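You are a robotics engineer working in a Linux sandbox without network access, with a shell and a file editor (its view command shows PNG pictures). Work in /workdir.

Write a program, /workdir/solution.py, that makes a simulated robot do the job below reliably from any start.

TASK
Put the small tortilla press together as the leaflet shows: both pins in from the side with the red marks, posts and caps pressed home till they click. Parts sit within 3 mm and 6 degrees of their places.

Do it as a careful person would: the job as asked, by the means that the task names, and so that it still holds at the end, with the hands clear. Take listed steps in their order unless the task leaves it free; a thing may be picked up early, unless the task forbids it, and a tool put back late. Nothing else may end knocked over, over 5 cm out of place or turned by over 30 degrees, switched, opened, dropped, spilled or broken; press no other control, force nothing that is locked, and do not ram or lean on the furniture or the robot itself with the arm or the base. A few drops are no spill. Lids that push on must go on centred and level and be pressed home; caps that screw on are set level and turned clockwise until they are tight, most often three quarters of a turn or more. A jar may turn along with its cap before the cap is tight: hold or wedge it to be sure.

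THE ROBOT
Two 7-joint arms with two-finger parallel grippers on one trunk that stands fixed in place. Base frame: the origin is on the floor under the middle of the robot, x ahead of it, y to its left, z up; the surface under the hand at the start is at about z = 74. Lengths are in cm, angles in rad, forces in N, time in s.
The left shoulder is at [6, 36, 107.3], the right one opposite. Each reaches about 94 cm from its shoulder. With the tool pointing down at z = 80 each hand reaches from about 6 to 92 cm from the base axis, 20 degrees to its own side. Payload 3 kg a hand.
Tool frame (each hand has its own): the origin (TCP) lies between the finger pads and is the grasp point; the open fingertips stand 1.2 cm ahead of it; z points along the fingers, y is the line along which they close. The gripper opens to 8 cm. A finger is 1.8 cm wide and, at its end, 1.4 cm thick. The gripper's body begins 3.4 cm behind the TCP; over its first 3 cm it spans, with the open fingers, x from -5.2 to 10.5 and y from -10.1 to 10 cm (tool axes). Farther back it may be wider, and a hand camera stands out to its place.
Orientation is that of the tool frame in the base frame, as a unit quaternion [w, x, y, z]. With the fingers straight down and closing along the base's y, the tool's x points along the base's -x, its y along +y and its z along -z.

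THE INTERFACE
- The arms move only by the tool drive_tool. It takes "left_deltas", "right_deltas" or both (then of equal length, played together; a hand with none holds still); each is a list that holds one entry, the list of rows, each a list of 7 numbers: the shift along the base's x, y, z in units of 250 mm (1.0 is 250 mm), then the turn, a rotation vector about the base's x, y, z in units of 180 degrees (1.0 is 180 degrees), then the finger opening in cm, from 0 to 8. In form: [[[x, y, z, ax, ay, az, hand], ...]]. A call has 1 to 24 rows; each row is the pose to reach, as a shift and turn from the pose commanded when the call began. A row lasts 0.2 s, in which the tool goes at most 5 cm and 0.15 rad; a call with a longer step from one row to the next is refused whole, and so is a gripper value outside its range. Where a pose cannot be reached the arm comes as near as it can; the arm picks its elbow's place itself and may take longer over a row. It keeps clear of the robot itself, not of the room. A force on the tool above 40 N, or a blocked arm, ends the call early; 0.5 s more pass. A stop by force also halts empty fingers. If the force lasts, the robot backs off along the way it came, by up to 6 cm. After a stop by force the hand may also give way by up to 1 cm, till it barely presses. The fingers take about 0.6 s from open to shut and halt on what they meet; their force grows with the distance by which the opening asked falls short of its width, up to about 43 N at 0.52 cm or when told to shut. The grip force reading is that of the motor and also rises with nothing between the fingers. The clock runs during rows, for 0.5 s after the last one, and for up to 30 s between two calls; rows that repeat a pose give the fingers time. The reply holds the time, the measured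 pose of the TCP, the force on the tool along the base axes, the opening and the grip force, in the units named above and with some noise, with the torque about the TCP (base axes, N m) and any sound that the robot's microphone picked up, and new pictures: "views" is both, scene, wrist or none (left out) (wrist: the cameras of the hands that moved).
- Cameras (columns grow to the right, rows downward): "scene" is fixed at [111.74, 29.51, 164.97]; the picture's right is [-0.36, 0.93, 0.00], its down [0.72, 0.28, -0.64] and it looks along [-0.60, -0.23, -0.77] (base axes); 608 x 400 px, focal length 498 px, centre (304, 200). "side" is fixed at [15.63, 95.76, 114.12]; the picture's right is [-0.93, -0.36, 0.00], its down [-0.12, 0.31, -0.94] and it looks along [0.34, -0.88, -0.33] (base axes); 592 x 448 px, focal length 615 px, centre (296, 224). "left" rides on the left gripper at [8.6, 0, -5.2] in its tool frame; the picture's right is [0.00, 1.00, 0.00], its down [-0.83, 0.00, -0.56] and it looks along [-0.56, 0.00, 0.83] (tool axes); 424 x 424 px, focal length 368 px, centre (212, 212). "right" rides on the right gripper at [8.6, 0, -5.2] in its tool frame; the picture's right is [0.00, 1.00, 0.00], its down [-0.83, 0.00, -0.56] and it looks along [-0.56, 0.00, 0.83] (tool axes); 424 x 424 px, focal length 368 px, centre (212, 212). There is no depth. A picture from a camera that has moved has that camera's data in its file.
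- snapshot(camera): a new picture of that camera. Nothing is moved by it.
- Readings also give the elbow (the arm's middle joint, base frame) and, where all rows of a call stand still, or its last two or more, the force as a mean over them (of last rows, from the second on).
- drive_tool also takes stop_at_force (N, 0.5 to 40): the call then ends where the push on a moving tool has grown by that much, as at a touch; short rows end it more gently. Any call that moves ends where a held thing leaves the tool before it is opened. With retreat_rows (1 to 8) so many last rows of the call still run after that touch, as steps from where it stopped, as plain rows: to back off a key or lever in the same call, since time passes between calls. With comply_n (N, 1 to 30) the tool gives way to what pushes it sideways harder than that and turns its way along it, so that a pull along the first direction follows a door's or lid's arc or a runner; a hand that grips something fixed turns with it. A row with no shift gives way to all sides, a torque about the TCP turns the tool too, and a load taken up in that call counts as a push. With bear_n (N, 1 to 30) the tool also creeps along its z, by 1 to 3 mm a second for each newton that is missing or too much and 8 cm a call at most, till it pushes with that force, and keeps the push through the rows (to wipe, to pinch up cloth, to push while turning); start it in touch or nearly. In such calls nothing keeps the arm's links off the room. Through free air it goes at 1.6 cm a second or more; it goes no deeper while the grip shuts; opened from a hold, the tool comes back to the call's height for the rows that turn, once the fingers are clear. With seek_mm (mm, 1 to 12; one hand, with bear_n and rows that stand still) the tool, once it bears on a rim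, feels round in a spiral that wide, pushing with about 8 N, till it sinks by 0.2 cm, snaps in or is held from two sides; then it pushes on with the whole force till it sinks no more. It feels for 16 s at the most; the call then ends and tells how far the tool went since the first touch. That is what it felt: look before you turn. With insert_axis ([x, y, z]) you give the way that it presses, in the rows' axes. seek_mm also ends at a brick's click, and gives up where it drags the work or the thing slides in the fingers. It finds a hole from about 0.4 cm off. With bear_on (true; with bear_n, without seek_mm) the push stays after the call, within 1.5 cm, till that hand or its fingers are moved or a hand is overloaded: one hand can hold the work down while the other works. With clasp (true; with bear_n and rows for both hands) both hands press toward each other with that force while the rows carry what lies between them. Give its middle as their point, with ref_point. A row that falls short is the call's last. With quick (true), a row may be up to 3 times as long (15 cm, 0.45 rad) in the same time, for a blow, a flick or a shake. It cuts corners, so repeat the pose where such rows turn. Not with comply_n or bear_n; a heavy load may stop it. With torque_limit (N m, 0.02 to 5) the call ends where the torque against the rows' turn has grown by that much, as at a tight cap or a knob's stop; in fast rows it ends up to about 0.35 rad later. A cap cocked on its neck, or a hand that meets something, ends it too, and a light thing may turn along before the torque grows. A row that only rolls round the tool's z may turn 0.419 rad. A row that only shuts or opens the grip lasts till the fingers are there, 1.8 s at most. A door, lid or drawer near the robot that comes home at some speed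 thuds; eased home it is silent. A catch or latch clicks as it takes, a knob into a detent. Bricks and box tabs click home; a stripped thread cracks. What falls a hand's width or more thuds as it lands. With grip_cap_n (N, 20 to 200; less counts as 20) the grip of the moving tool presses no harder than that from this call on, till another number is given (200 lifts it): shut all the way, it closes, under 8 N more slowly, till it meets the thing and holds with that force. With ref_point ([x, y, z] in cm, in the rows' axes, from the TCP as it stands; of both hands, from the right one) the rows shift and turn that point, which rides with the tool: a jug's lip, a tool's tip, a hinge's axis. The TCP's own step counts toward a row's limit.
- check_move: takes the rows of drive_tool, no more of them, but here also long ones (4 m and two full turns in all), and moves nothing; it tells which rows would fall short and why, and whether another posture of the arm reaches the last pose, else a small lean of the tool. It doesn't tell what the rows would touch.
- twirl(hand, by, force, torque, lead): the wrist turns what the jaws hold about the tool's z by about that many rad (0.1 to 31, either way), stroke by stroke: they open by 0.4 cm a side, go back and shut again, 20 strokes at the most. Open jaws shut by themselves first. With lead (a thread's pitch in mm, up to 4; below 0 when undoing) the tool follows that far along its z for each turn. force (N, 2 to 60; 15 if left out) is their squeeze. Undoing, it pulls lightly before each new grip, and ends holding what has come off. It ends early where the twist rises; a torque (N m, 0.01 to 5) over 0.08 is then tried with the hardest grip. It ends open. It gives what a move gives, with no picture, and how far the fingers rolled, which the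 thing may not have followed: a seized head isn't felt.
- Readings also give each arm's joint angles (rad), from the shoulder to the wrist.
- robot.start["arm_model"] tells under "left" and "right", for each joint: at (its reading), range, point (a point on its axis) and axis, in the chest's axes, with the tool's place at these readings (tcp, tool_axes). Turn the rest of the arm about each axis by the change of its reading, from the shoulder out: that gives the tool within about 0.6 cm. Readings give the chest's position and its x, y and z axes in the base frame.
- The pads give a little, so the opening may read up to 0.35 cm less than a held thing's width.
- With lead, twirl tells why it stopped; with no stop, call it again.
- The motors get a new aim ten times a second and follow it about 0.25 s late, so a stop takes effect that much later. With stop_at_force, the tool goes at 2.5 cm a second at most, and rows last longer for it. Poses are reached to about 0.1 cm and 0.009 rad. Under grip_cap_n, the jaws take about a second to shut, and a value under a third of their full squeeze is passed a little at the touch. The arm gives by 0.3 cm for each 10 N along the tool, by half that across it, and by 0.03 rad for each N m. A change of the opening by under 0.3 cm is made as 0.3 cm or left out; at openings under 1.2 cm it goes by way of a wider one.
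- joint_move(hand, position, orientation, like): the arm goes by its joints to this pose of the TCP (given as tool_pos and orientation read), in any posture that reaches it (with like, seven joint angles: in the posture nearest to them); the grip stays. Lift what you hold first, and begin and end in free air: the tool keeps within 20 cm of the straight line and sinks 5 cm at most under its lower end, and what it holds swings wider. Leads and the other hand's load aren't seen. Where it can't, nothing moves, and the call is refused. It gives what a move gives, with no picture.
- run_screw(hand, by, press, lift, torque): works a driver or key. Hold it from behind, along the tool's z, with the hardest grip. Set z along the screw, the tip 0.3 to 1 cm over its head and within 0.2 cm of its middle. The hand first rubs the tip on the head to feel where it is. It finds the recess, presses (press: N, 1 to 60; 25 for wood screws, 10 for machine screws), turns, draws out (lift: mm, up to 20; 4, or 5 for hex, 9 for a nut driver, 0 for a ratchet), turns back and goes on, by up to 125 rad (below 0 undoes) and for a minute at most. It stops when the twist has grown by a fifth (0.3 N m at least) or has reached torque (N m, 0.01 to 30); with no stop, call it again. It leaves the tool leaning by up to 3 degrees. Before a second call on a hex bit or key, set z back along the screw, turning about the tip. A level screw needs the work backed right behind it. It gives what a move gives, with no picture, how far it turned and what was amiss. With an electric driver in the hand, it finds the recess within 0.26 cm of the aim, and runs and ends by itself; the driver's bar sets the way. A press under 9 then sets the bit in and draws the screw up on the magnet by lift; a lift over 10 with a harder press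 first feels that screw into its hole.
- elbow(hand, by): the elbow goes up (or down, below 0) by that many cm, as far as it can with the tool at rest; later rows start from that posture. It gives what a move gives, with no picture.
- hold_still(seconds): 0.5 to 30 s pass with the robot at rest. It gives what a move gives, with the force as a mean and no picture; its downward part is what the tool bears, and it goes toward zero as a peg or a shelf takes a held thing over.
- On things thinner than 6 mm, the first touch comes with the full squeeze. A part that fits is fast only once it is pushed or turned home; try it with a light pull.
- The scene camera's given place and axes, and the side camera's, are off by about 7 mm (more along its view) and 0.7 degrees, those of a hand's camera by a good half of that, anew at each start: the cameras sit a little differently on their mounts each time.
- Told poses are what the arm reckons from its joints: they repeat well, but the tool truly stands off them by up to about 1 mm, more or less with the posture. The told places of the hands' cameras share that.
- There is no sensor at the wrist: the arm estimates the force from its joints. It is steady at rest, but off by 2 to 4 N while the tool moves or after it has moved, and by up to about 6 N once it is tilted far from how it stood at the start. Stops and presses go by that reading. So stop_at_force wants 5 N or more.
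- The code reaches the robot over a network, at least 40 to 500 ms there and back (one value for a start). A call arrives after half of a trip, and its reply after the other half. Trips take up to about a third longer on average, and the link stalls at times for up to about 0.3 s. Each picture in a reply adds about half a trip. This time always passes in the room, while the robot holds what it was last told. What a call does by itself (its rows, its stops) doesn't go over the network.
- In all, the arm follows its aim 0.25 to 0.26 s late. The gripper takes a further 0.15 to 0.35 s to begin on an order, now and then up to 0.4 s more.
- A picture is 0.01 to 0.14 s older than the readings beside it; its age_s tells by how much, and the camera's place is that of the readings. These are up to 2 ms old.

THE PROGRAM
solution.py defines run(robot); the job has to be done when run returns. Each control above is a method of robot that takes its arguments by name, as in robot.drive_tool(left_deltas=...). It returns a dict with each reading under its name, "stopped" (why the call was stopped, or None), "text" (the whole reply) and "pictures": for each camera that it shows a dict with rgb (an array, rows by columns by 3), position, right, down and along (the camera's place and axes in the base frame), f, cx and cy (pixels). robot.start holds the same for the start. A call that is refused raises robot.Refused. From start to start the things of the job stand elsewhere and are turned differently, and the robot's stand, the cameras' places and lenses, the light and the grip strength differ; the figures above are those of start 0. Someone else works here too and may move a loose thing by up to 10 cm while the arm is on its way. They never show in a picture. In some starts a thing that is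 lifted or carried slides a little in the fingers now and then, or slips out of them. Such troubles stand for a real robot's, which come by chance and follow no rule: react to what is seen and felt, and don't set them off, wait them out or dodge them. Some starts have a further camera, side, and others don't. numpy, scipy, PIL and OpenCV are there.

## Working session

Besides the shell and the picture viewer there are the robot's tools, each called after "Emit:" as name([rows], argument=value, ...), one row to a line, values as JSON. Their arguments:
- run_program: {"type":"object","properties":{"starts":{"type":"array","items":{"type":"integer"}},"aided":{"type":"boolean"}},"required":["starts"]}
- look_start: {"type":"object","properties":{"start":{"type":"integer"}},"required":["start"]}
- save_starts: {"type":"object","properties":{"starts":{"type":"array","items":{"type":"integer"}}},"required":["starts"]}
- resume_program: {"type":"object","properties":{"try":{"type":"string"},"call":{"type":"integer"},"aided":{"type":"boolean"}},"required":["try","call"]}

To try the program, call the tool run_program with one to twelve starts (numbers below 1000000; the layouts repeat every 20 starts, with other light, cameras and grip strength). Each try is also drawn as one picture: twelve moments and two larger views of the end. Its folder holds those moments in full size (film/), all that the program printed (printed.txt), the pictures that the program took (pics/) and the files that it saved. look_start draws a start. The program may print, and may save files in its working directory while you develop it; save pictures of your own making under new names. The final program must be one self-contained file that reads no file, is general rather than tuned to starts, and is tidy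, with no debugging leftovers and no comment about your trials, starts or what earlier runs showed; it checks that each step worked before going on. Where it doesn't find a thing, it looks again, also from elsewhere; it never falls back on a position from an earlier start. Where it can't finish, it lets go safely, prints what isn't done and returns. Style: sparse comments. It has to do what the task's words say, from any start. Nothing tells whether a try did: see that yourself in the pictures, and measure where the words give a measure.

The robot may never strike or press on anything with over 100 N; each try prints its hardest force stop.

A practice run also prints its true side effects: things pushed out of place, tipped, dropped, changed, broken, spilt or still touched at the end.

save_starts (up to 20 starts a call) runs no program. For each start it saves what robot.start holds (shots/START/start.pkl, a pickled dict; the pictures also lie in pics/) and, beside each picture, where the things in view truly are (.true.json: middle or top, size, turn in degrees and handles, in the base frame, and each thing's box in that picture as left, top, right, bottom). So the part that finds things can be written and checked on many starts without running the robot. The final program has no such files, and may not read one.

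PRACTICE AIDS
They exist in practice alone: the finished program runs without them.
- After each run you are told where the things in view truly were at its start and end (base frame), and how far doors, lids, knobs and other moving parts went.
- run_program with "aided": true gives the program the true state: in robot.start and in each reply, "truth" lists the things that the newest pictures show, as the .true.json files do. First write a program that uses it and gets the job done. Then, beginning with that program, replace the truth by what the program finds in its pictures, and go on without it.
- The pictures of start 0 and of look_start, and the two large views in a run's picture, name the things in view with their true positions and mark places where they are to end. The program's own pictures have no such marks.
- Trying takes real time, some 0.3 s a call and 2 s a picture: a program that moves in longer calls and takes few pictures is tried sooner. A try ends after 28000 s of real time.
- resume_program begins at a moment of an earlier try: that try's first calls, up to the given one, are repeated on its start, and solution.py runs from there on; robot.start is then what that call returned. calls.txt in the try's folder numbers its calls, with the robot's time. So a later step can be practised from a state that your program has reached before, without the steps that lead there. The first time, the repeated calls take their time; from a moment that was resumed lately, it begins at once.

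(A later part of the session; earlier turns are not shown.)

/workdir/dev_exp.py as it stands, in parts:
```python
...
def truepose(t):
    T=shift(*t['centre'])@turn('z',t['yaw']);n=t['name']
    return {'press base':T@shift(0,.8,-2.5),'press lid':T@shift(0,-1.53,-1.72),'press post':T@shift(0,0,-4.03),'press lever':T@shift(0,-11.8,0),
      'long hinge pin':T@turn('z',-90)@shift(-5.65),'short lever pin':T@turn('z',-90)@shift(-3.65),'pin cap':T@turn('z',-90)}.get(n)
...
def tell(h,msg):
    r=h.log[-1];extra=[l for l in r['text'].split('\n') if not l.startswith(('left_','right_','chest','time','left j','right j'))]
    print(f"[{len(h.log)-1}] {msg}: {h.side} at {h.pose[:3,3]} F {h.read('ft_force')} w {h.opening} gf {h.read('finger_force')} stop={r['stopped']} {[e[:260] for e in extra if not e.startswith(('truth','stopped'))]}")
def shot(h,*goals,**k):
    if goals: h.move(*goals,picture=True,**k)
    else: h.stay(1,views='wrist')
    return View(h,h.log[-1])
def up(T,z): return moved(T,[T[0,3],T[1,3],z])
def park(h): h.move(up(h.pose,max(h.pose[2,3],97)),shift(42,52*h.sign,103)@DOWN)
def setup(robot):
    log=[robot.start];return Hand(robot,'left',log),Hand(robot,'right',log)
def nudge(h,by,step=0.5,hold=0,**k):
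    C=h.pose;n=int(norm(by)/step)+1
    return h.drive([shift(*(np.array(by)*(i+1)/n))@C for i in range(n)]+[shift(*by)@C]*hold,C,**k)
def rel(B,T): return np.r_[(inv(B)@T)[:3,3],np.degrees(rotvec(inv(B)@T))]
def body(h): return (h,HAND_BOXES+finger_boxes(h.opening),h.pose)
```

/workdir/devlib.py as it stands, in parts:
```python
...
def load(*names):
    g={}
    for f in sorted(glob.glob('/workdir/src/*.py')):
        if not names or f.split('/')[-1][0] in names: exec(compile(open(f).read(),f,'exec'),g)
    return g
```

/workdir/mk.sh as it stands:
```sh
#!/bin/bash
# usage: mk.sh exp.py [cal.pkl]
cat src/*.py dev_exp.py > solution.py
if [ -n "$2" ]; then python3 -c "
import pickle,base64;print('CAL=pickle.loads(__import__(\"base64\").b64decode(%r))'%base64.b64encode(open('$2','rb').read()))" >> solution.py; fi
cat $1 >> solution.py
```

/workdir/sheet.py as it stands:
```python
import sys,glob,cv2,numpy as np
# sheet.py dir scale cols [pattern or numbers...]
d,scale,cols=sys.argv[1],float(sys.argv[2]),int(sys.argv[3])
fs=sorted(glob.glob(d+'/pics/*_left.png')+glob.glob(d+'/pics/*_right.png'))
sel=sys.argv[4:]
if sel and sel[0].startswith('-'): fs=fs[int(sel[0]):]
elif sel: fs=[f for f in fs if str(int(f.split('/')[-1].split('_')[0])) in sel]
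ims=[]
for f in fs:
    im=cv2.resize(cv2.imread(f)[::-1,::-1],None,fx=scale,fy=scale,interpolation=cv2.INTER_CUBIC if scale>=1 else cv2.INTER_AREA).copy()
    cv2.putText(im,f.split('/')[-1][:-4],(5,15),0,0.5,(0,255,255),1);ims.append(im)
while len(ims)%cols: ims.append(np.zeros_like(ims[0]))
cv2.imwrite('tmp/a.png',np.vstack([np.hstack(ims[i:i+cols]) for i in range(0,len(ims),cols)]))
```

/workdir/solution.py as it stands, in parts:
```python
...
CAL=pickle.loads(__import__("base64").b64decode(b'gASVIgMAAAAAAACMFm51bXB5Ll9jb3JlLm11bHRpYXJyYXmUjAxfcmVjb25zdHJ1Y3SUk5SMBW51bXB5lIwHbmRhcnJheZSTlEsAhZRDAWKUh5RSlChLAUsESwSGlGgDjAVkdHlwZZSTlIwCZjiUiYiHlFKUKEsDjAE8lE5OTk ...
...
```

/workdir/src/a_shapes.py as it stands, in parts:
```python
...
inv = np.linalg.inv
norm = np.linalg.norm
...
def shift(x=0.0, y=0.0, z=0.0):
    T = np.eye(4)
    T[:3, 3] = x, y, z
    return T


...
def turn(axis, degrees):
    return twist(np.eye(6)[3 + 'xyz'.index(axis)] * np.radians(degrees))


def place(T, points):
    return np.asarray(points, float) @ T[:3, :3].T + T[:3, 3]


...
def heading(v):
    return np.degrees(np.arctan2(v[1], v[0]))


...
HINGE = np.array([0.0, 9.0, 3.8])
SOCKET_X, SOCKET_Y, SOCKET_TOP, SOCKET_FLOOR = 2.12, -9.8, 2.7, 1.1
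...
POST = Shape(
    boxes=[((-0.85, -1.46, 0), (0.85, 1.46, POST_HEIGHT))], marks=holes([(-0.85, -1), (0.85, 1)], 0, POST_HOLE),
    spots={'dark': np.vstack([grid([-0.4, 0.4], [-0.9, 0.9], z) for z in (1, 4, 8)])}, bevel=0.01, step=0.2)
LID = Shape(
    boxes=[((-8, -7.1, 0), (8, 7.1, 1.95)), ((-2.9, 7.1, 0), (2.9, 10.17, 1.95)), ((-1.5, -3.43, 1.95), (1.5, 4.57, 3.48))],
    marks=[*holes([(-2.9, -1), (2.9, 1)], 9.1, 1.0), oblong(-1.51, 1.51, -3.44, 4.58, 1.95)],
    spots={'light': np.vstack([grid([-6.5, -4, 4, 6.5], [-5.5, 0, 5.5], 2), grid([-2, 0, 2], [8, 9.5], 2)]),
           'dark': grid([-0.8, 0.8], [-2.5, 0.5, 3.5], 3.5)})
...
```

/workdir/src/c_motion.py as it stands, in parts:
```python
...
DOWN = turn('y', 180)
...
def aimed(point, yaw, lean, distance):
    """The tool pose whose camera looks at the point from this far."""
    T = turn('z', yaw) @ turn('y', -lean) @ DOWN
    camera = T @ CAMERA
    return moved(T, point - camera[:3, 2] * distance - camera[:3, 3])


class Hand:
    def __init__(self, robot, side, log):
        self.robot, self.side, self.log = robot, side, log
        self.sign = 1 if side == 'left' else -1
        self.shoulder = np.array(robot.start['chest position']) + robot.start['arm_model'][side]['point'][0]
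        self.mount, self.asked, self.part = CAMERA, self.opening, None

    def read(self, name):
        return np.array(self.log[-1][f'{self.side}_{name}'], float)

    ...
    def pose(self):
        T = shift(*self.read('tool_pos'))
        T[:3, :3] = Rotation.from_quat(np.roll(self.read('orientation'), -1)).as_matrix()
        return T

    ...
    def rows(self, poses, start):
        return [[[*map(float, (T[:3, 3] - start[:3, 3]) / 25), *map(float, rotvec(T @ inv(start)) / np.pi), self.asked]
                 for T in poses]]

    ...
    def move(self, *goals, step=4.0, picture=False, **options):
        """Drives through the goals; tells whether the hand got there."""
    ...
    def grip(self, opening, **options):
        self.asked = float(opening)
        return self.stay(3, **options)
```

View /workdir/tmp/a.png

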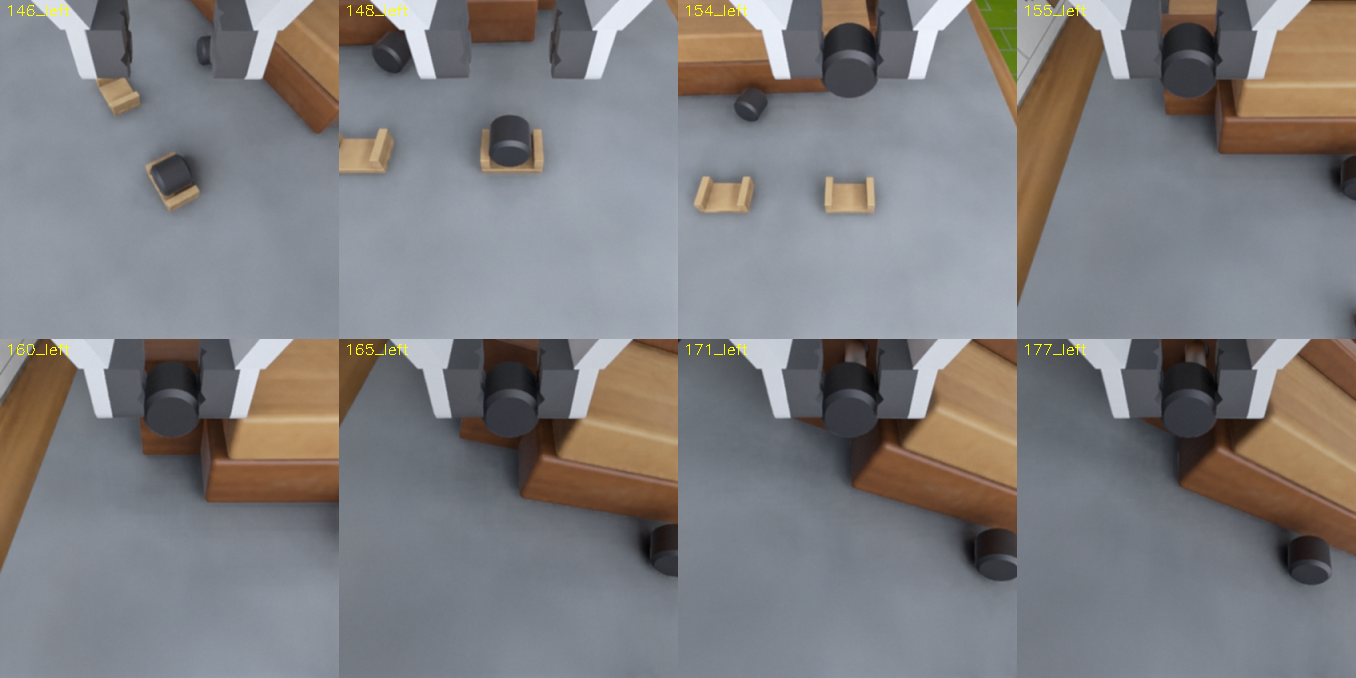

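```bash
cd /workdir && cat > exp8.py <<'EOF'
def run(robot):
    L,R=setup(robot);L.mount,R.mount,Bs=CAL
    L.asked=0;R.asked=0
    B=Bs['left'];BR=Bs['right'];H=shift(z=1.06)@DOWN
    goal=B@shift(-5.8,*HINGE[1:])
    T=goal@shift(-1.7)@turn('x',-30)@inv(H)
    L.move(shift(z=1.5)@T)
    def blocks(B): return [('lid',LID.cores,B@shift(0,-.1,2.8))]+[('post',POST.cores,B@shift(s*SOCKET_X,SOCKET_Y,SOCKET_FLOOR)) for s in(-1,1)]
    def look(h,*g):
        v=shot(h,*g);v.blockers+=blocks(B)+[body(L if h is R else R)];return v
    nudge(L,T[:3,3]-L.pose[:3,3]);v=look(L)
    P=BR@shift(7.5+.4,9.3,4.3)@turn('z',180)@DOWN
    R.move(shift(z=8)@P,P);nudge(R,BR[:3,:3]@[-.7,0,0],0.06,stop_at_force=5);print('backer',rel(BR,R.pose)[:3],bool(R.log[-1]['stopped']))
    def st(m):
        r=L.log[-1];print(m,'cap',rel(B,L.pose@H)[:3],'L',B[:3,:3].T@L.read('ft_force'),'R',B[:3,:3].T@R.read('ft_force'),rel(BR,R.pose)[0].round(2),L.opening,bool(r['stopped']),[l for l in r['text'].split('\n') if 'heard' in l])
        return 'heard' in r['text']
    for k in range(16):
        nudge(L,B[:3,:3]@[.3 if k<4 else .12,0,0],0.06,hold=2)
        if st(k) or norm(L.read('ft_force'))>30: break
    v=look(L)
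    L.grip(2.4);st('open');nudge(L,-L.pose[:3,2]*3);nudge(R,BR[:3,:3]@[1,0,0]);nudge(R,[0,0,8],2);R.move(shift(-3,-14,8)@R.pose)
    nudge(L,[-3,0,6],2);L.asked=4;v=look(L,aimed(place(B,[-5,9,3.8]),-60,-20,16))
EOF
./mk.sh exp8.py tmp/cal2.pkl
```

```text
(no output)
```

Emit:
resume_program(try="runs/010_start0", call=141)

```text
start 0: the program ran to its end; ended at 333 s after 29 calls; force stops 0; side effects: none; picture: runs/011_start0/film.png
truly, at the start (base frame, cm): press base middle [56.8, 6.2, 77.7], turned -88.0 degrees; press lid middle [59.5, 43.2, 76.9], turned 111.0 degrees; press lever middle [64.7, -28.3, 76.8], turned 171.0 degrees; long hinge pin middle [57.9, -22.3, 76.2], turned 179.0 degrees; short lever pin middle [50.9, -23.9, 76.2], turned 179.0 degrees; press post middle [45.5, 18.1, 79.2], turned -91.0 degrees; press post middle [45.1, -9.9, 79.2], turned -91.0 degrees; pin cap middle [58.7, 22.9, 76.4], turned -1.0 degrees; pin cap middle [51.7, 23.0, 76.4], turned -1.0 degrees; grey work board middle [56.3, 3.9, 75.1], turned -91.0 degrees; tortilla press leaflet middle [87.0, 6.0, 87.3], turned -92.0 degrees
truly, at the end (base frame, cm): press base middle [57.0, 6.0, 77.7], turned -89.0 degrees; press lid middle [59.3, 6.0, 79.7], turned -89.0 degrees; press lever middle [64.7, -28.3, 76.8], turned 171.0 degrees; long hinge pin middle [66.9, 5.9, 79.0], turned -179.0 degrees; short lever pin middle [50.9, -23.9, 76.2], turned 179.0 degrees; press post middle [48.0, 8.0, 80.3], turned -90.0 degrees; press post middle [48.1, 3.8, 80.3], turned -89.0 degrees; pin cap middle [58.2, 16.1, 76.1], turned -24.0 degrees; pin cap middle [66.8, 12.3, 78.9], turned 1.0 degrees; grey work board middle [56.3, 3.9, 75.1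], turned -91.0 degrees; tortilla press leaflet middle [87.0, 6.0, 87.3], turned -92.0 degrees
backer [7.52 9.28 4.29] True
0 cap [-7.15  8.96  3.84] L [-1.41 -0.46 -1.  ] R [-0.21 -0.29  0.6 ] 7.52 1.65 False []
1 cap [-6.86  9.01  3.78] L [-0.12 -0.8  -0.4 ] R [-0.21 -0.19  0.5 ] 7.53 1.65 False []
2 cap [-6.62  9.    3.81] L [-0.03 -1.    0.3 ] R [-0.2  -0.09  0.5 ] 7.53 1.65 False []
3 cap [-6.29  9.05  3.78] L [-0.13 -1.2   0.3 ] R [-0.01 -0.3   0.6 ] 7.53 1.65 False []
4 cap [-6.19  9.    3.8 ] L [-1.7   0.15  0.3 ] R [ 0.9  -0.13  0.6 ] 7.55 1.65 False []
5 cap [-6.13  9.03  3.8 ] L [-1.62 -0.66  0.4 ] R [ 2.3  -0.16  0.6 ] 7.59 1.65 False []
6 cap [-6.06  8.98  3.8 ] L [-3.3   0.19  0.6 ] R [3.61 0.3  1.4 ] 7.66 1.65 False []
7 cap [-6.04  8.99  3.8 ] L [-4.71 -0.37  0.5 ] R [4.01 0.29 1.4 ] 7.69 1.65 False []
8 cap [-5.93  9.04  3.79] L [-6.04 -1.34  1.2 ] R [5.22 0.66 2.3 ] 7.78 1.65 False []
9 cap [-5.9   9.02  3.82] L [-7.24 -1.2  -0.9 ] R [5.82 0.44 2.3 ] 7.81 1.65 False []
10 cap [-5.9   9.03  3.79] L [-9.56 -2.04  0.71] R [5.92 0.54 2.4 ] 7.81 1.65 False []
11 cap [-5.89  9.05  3.8 ] L [-11.58  -2.58  -0.69] R [6.22 0.53 2.4 ] 7.82 1.65 False []
12 cap [-5.85  9.05  3.83] L [-12.65  -1.65   0.31] R [6.83 0.81 2.7 ] 7.85 1.65 False []
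13 cap [-5.84  9.06  3.81] L [-15.31  -3.68   0.71] R [7.32 0.7  3.  ] 7.86 1.65 False []
14 cap [-5.73  9.12  3.81] L [-16.48  -2.65   0.21] R [ 9.98 -0.78  2.59] 7.96 1.65 False []
15 cap [-5.71  9.14  3.78] L [-17.58  -2.82   2.01] R [10.38 -0.99  2.79] 7.98 1.65 False []
open cap [-5.55  9.15  3.83] L [-14.2   -0.01   2.91] R [8.52 0.46 2.59] 7.85 2.35 False []
```

```bash
cd /workdir && python3 sheet.py runs/011_start0 1 3 -3
```

```text
(no output)
```

View /workdir/tmp/a.png

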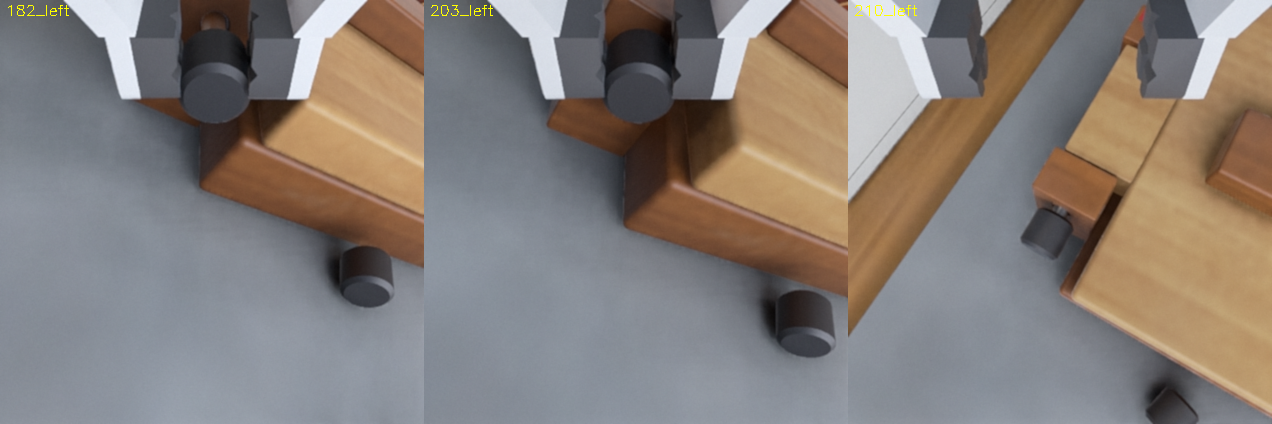

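```bash
cd /workdir && cat > exp9.py <<'EOF'
def run(robot):
    L,R=setup(robot);L.mount,R.mount,Bs=CAL
    L.asked=0;R.asked=0
    d=shift(57.0,6.0,0)@turn('z',-1)@shift(-56.9,-6.2,0)
    B=d@Bs['left'];BR=d@Bs['right']
    def st(m):
        r=L.log[-1];print(m,'L',rel(B@turn('z',0)@DOWN,L.pose),B[:3,:3].T@L.read('ft_force'),'R',rel(BR@turn('z',180)@DOWN,R.pose),B[:3,:3].T@R.read('ft_force'),r['stopped'],[l for l in r['text'].split('\n') if 'heard' in l or 'clasp' in l])
        return 'heard' in r['text']
    Q=B@shift(-8.3,9.25,4.3)@DOWN;L.move(shift(z=6)@Q,Q)
    P=BR@shift(8.1,9.25,4.3)@turn('z',180)@DOWN;R.move(shift(z=8)@P,P);st('there')
    def both(by,n,hold=2,**k):
        a={h.side+'_deltas':h.rows([shift(*(B[:3,0]*h.sign*by*min(1,(i+1)/n)))@h.pose for i in range(n+hold)],h.pose) for h in(L,R)}
        L.log.append(robot.drive_tool(**a,**k))
    for k in range(12):
        both(.25,3)
        if st(k) or norm(L.read('ft_force'))>30: break
    both(.25,3);st('more')
    both(-2,4);st('back')
    nudge(R,[0,0,8],2);R.move(shift(-3,-14,8)@R.pose)
    nudge(L,[-3,0,6],2);L.asked=4;v=shot(L,aimed(place(B,[-5,9,3.8]),-60,-20,16))
EOF
./mk.sh exp9.py tmp/cal2.pkl
```

```text
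(no output)
```

Emit:
resume_program(try="runs/011_start0", call=170)

```text
start 0: the program ran to its end; ended at 355 s after 13 calls; force stops 0; side effects: none; picture: runs/012_start0/film.png
truly, at the start (base frame, cm): press base middle [56.8, 6.2, 77.7], turned -88.0 degrees; press lid middle [59.5, 43.2, 76.9], turned 111.0 degrees; press lever middle [64.7, -28.3, 76.8], turned 171.0 degrees; long hinge pin middle [57.9, -22.3, 76.2], turned 179.0 degrees; short lever pin middle [50.9, -23.9, 76.2], turned 179.0 degrees; press post middle [45.5, 18.1, 79.2], turned -91.0 degrees; press post middle [45.1, -9.9, 79.2], turned -91.0 degrees; pin cap middle [58.7, 22.9, 76.4], turned -1.0 degrees; pin cap middle [51.7, 23.0, 76.4], turned -1.0 degrees; grey work board middle [56.3, 3.9, 75.1], turned -91.0 degrees; tortilla press leaflet middle [87.0, 6.0, 87.3], turned -92.0 degrees
truly, at the end (base frame, cm): press base middle [57.0, 6.0, 77.7], turned -89.0 degrees; press lid middle [59.3, 5.9, 79.7], turned -89.0 degrees; press lever middle [64.7, -28.3, 76.8], turned 171.0 degrees; long hinge pin middle [66.8, 5.9, 79.0], turned -179.0 degrees; short lever pin middle [50.9, -23.9, 76.2], turned 179.0 degrees; press post middle [48.0, 8.0, 80.3], turned -90.0 degrees; press post middle [48.1, 3.8, 80.3], turned -89.0 degrees; pin cap middle [58.2, 16.1, 76.1], turned -24.0 degrees; pin cap middle [66.8, 12.1, 79.0], turned 1.0 degrees; grey work board middle [56.3, 3.9, 75.1], turned -91.0 degrees; tortilla press leaflet middle [87.0, 6.0, 87.3], turned -92.0 degrees
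there L [ 8.29  9.2  -4.33  0.04 -0.2  -0.16] [-0.4 -0.2 -0.4] R [ 8.02 -9.31 -4.24  0.04  0.13  0.12] [-0.9   0.21  0.8 ] None []
0 L [ 8.08  9.19 -4.33  0.04 -0.2  -0.16] [-0.5 -0.3  0. ] R [ 7.84 -9.23 -4.26  0.04  0.13  0.12] [0.61 0.59 2.  ] None []
1 L [ 7.83  9.21 -4.32  0.04 -0.2  -0.16] [-1.5  -0.29  0.6 ] R [ 7.6  -9.26 -4.25  0.04  0.13  0.12] [ 0.39 -0.6   0.1 ] None []
2 L [ 7.84  9.24 -4.31  0.04 -0.04 -0.24] [-4.9  -0.05  1.7 ] R [ 7.58 -9.32 -4.25  0.04  0.13  0.2 ] [4.21 0.66 1.9 ] None []
3 L [ 7.83  9.26 -4.31  0.2   0.12 -0.24] [-11.42  -2.39   3.21] R [ 7.56 -9.34 -4.24 -0.04  0.21  0.29] [10.59 -1.31  3.29] None []
4 L [ 7.72  9.28 -4.34  0.2   0.12 -0.32] [-14.12  -2.16   2.71] R [ 7.55 -9.36 -4.2  -0.04  0.38  0.29] [14.57 -3.35  4.39] None ['heard: snap']
more L [ 7.7   9.28 -4.34  0.12  0.2  -0.4 ] [-19.42  -1.71   3.71] R [ 7.56 -9.37 -4.2  -0.12  0.46  0.37] [21.15 -5.51  4.18] None []
back L [ 8.88  9.18 -4.36  0.12 -0.12 -0.08] [0.1 0.4 0.3] R [ 8.55 -9.31 -4.26  0.04  0.13  0.04] [-0.2  0.3  0.4] None []
```

```bash
cd /workdir && python3 -c "
import pickle,numpy as np,cv2
rows=[]
for s in (1,5,7,10):
    P=pickle.load(open(f'runs/004_start{s}/exp3.pkl','rb'))['pics']
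    rows.append(np.hstack([cv2.resize(P[f'o{i}']['rgb'][::-1,::-1,::-1],(300,300),interpolation=cv2.INTER_AREA) for i in range(4)]))
cv2.imwrite('tmp/a.png',np.vstack(rows))
"
```

```text
(no output)
```

View /workdir/tmp/a.png

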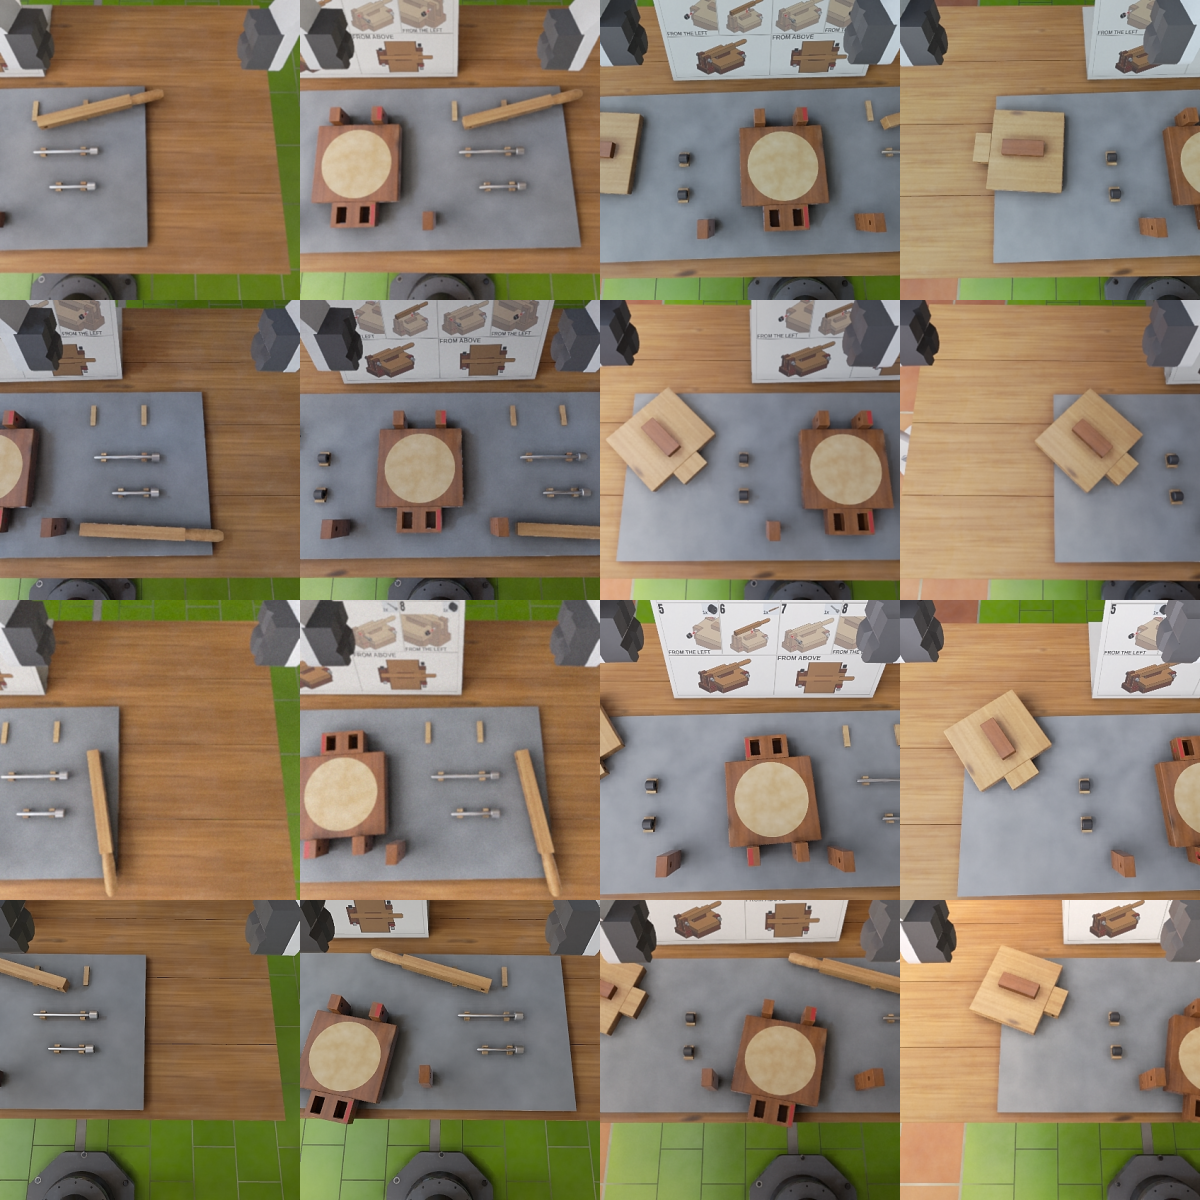

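```bash
cd /workdir && cat > exp10.py <<'EOF'
def run(robot):
    L,R=setup(robot);park(L)
    tr=robot.start['truth'];get=lambda n:sorted([truepose(t) for t in tr if t['name']==n],key=lambda T:T[1,3])
    B=get('press base')[0];R.asked=4
    G=shift(-4,9,3.2)@turn('z',-90)@DOWN
    R.move(up(R.pose,100),up(B@G,95),shift(z=4)@B@G,B@G);R.grip(0);tell(R,'grip')
    goal=shift(52,6.3,75.2)@turn('z',-90);h0=heading(B[:3,0]);dh=(-90-h0)%360
    ps=[shift(*(B[:3,3]+(goal[:3,3]-B[:3,3])*k/12))@turn('z',h0+dh*k/12)@G for k in range(1,13)]
    for k in range(0,12,3): R.move(*ps[k:k+3],step=1.5);tell(R,'turn');print(R.read('ft_torque'))
    R.grip(3.2);nudge(R,[0,0,8],2);park(R)
EOF
./mk.sh exp10.py
```

```text
(no output)
```

Emit:
run_program(starts=[2], aided=true)

```text
start 2: the program crashed; ended at 0 s after 1 calls; force stops 0; side effects: none; picture: runs/013_start2/film.png
truly, at the start (base frame, cm): press base middle [59.0, 6.3, 77.7], turned 99.0 degrees; press lid middle [61.0, 45.0, 76.9], turned -138.0 degrees; press lever middle [67.0, -20.2, 76.9], turned 180.0 degrees; long hinge pin middle [58.0, -19.8, 76.2], turned -180.0 degrees; short lever pin middle [51.0, -21.5, 76.2], turned -180.0 degrees; press post middle [45.0, 20.3, 79.2], turned -90.0 degrees; press post middle [45.0, -7.7, 79.2], turned -90.0 degrees; pin cap middle [58.1, 25.3, 76.4], turned 0.0 degrees; pin cap middle [51.1, 25.3, 76.4], turned 0.0 degrees; tortilla press leaflet middle [86.6, 19.2, 87.3], turned -90.0 degrees; grey work board middle [56.0, 6.3, 75.1], turned -90.0 degrees
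truly, at the end (base frame, cm): press base middle [59.0, 6.3, 77.7], turned 99.0 degrees; press lid middle [61.0, 45.0, 76.9], turned -138.0 degrees; press lever middle [67.0, -20.2, 76.9], turned 180.0 degrees; long hinge pin middle [58.0, -19.8, 76.2], turned -180.0 degrees; short lever pin middle [51.0, -21.5, 76.2], turned -180.0 degrees; press post middle [45.0, 20.3, 79.2], turned -90.0 degrees; press post middle [45.0, -7.7, 79.2], turned -90.0 degrees; pin cap middle [58.1, 25.3, 76.4], turned 0.0 degrees; pin cap middle [51.1, 25.3, 76.4], turned 0.0 degrees; tortilla press leaflet middle [86.6, 19.2, 87.3], turned -90.0 degrees; grey work board middle [56.0, 6.3, 75.1], turned -90.0 degrees
Traceback (most recent call last):
  File "solution.py", line 574, in run
    L,R=setup(robot);park(L)
                     ~~~~^^^
  File "solution.py", line 565, in park
    def park(h): h.move(up(h.pose,max(h.pose[2,3],97)),shift(42,52*h.sign,103)@DOWN)
                 ~~~~~~^^^^^^^^^^^^^^^^^^^^^^^^^^^^^^^^^^^^^^^^^^^^^^^^^^^^^^^^^^^^^
  File "solution.py", line 534, in move
    if self.drive(now, start, **options)['stopped'] or gap(self.pose, now[-1]) > 1.5:
       ~~~~~~~~~~^^^^^^^^^^^^^^^^^^^^^^^
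  File "solution.py", line 513, in drive
    reply = self.robot.drive_tool(**{self.side + '_deltas': self.rows(poses, start)}, **options)
Refused: 8.01 is not a number from 0 to 8
```

```bash
cd /workdir && sed -i 's/self.mount, self.asked, self.part = CAMERA, self.opening, None/self.mount, self.asked, self.part = CAMERA, min(self.opening, 8.0), None/' src/c_motion.py && ./mk.sh exp10.py
```

```text
(no output)
```

Emit:
run_program(starts=[2], aided=true)

```text
start 2: the program ran to its end; ended at 26 s after 11 calls; force stops 0; side effects: none; picture: runs/014_start2/film.png
truly, at the start (base frame, cm): press base middle [59.0, 6.3, 77.7], turned 99.0 degrees; press lid middle [61.0, 45.0, 76.9], turned -138.0 degrees; press lever middle [67.0, -20.2, 76.9], turned 180.0 degrees; long hinge pin middle [58.0, -19.8, 76.2], turned -180.0 degrees; short lever pin middle [51.0, -21.5, 76.2], turned -180.0 degrees; press post middle [45.0, 20.3, 79.2], turned -90.0 degrees; press post middle [45.0, -7.7, 79.2], turned -90.0 degrees; pin cap middle [58.1, 25.3, 76.4], turned 0.0 degrees; pin cap middle [51.1, 25.3, 76.4], turned 0.0 degrees; tortilla press leaflet middle [86.6, 19.2, 87.3], turned -90.0 degrees; grey work board middle [56.0, 6.3, 75.1], turned -90.0 degrees
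truly, at the end (base frame, cm): press base middle [51.3, 6.4, 77.7], turned -90.0 degrees; press lid middle [61.0, 45.0, 76.9], turned -138.0 degrees; press lever middle [67.0, -20.2, 76.9], turned 180.0 degrees; long hinge pin middle [58.0, -19.8, 76.2], turned -180.0 degrees; short lever pin middle [51.0, -21.5, 76.2], turned -180.0 degrees; press post middle [45.0, 20.3, 79.2], turned -90.0 degrees; press post middle [45.0, -7.7, 79.2], turned -90.0 degrees; pin cap middle [58.1, 25.3, 76.4], turned 0.0 degrees; pin cap middle [51.1, 25.3, 76.4], turned 0.0 degrees
[3] grip: right at [49.9   0.78 78.44] F [-0.3 -2.5 -0.9] w 2.01 gf 39.3 stop=None []
[4] turn: right at [54.19 -3.32 78.41] F [-2.4 -1.2  4.2] w 2.01 gf 38.8 stop=None []
[-0.21  0.46 -0.65]
[5] turn: right at [59.91 -2.51 78.42] F [-2.1 -3.1  1.5] w 2.01 gf 38.6 stop=None []
[ 0.17 -0.43 -0.6 ]
[6] turn: right at [62.91  3.02 78.42] F [-1.  -4.8  1.5] w 2.01 gf 39.4 stop=None []
[ 0.27 -0.2  -0.58]
[7] turn: right at [61.11 10.41 78.4 ] F [ 2.  -2.3  3. ] w 2.01 gf 38.5 stop=None []
[ 0.   -0.15 -0.8 ]
```

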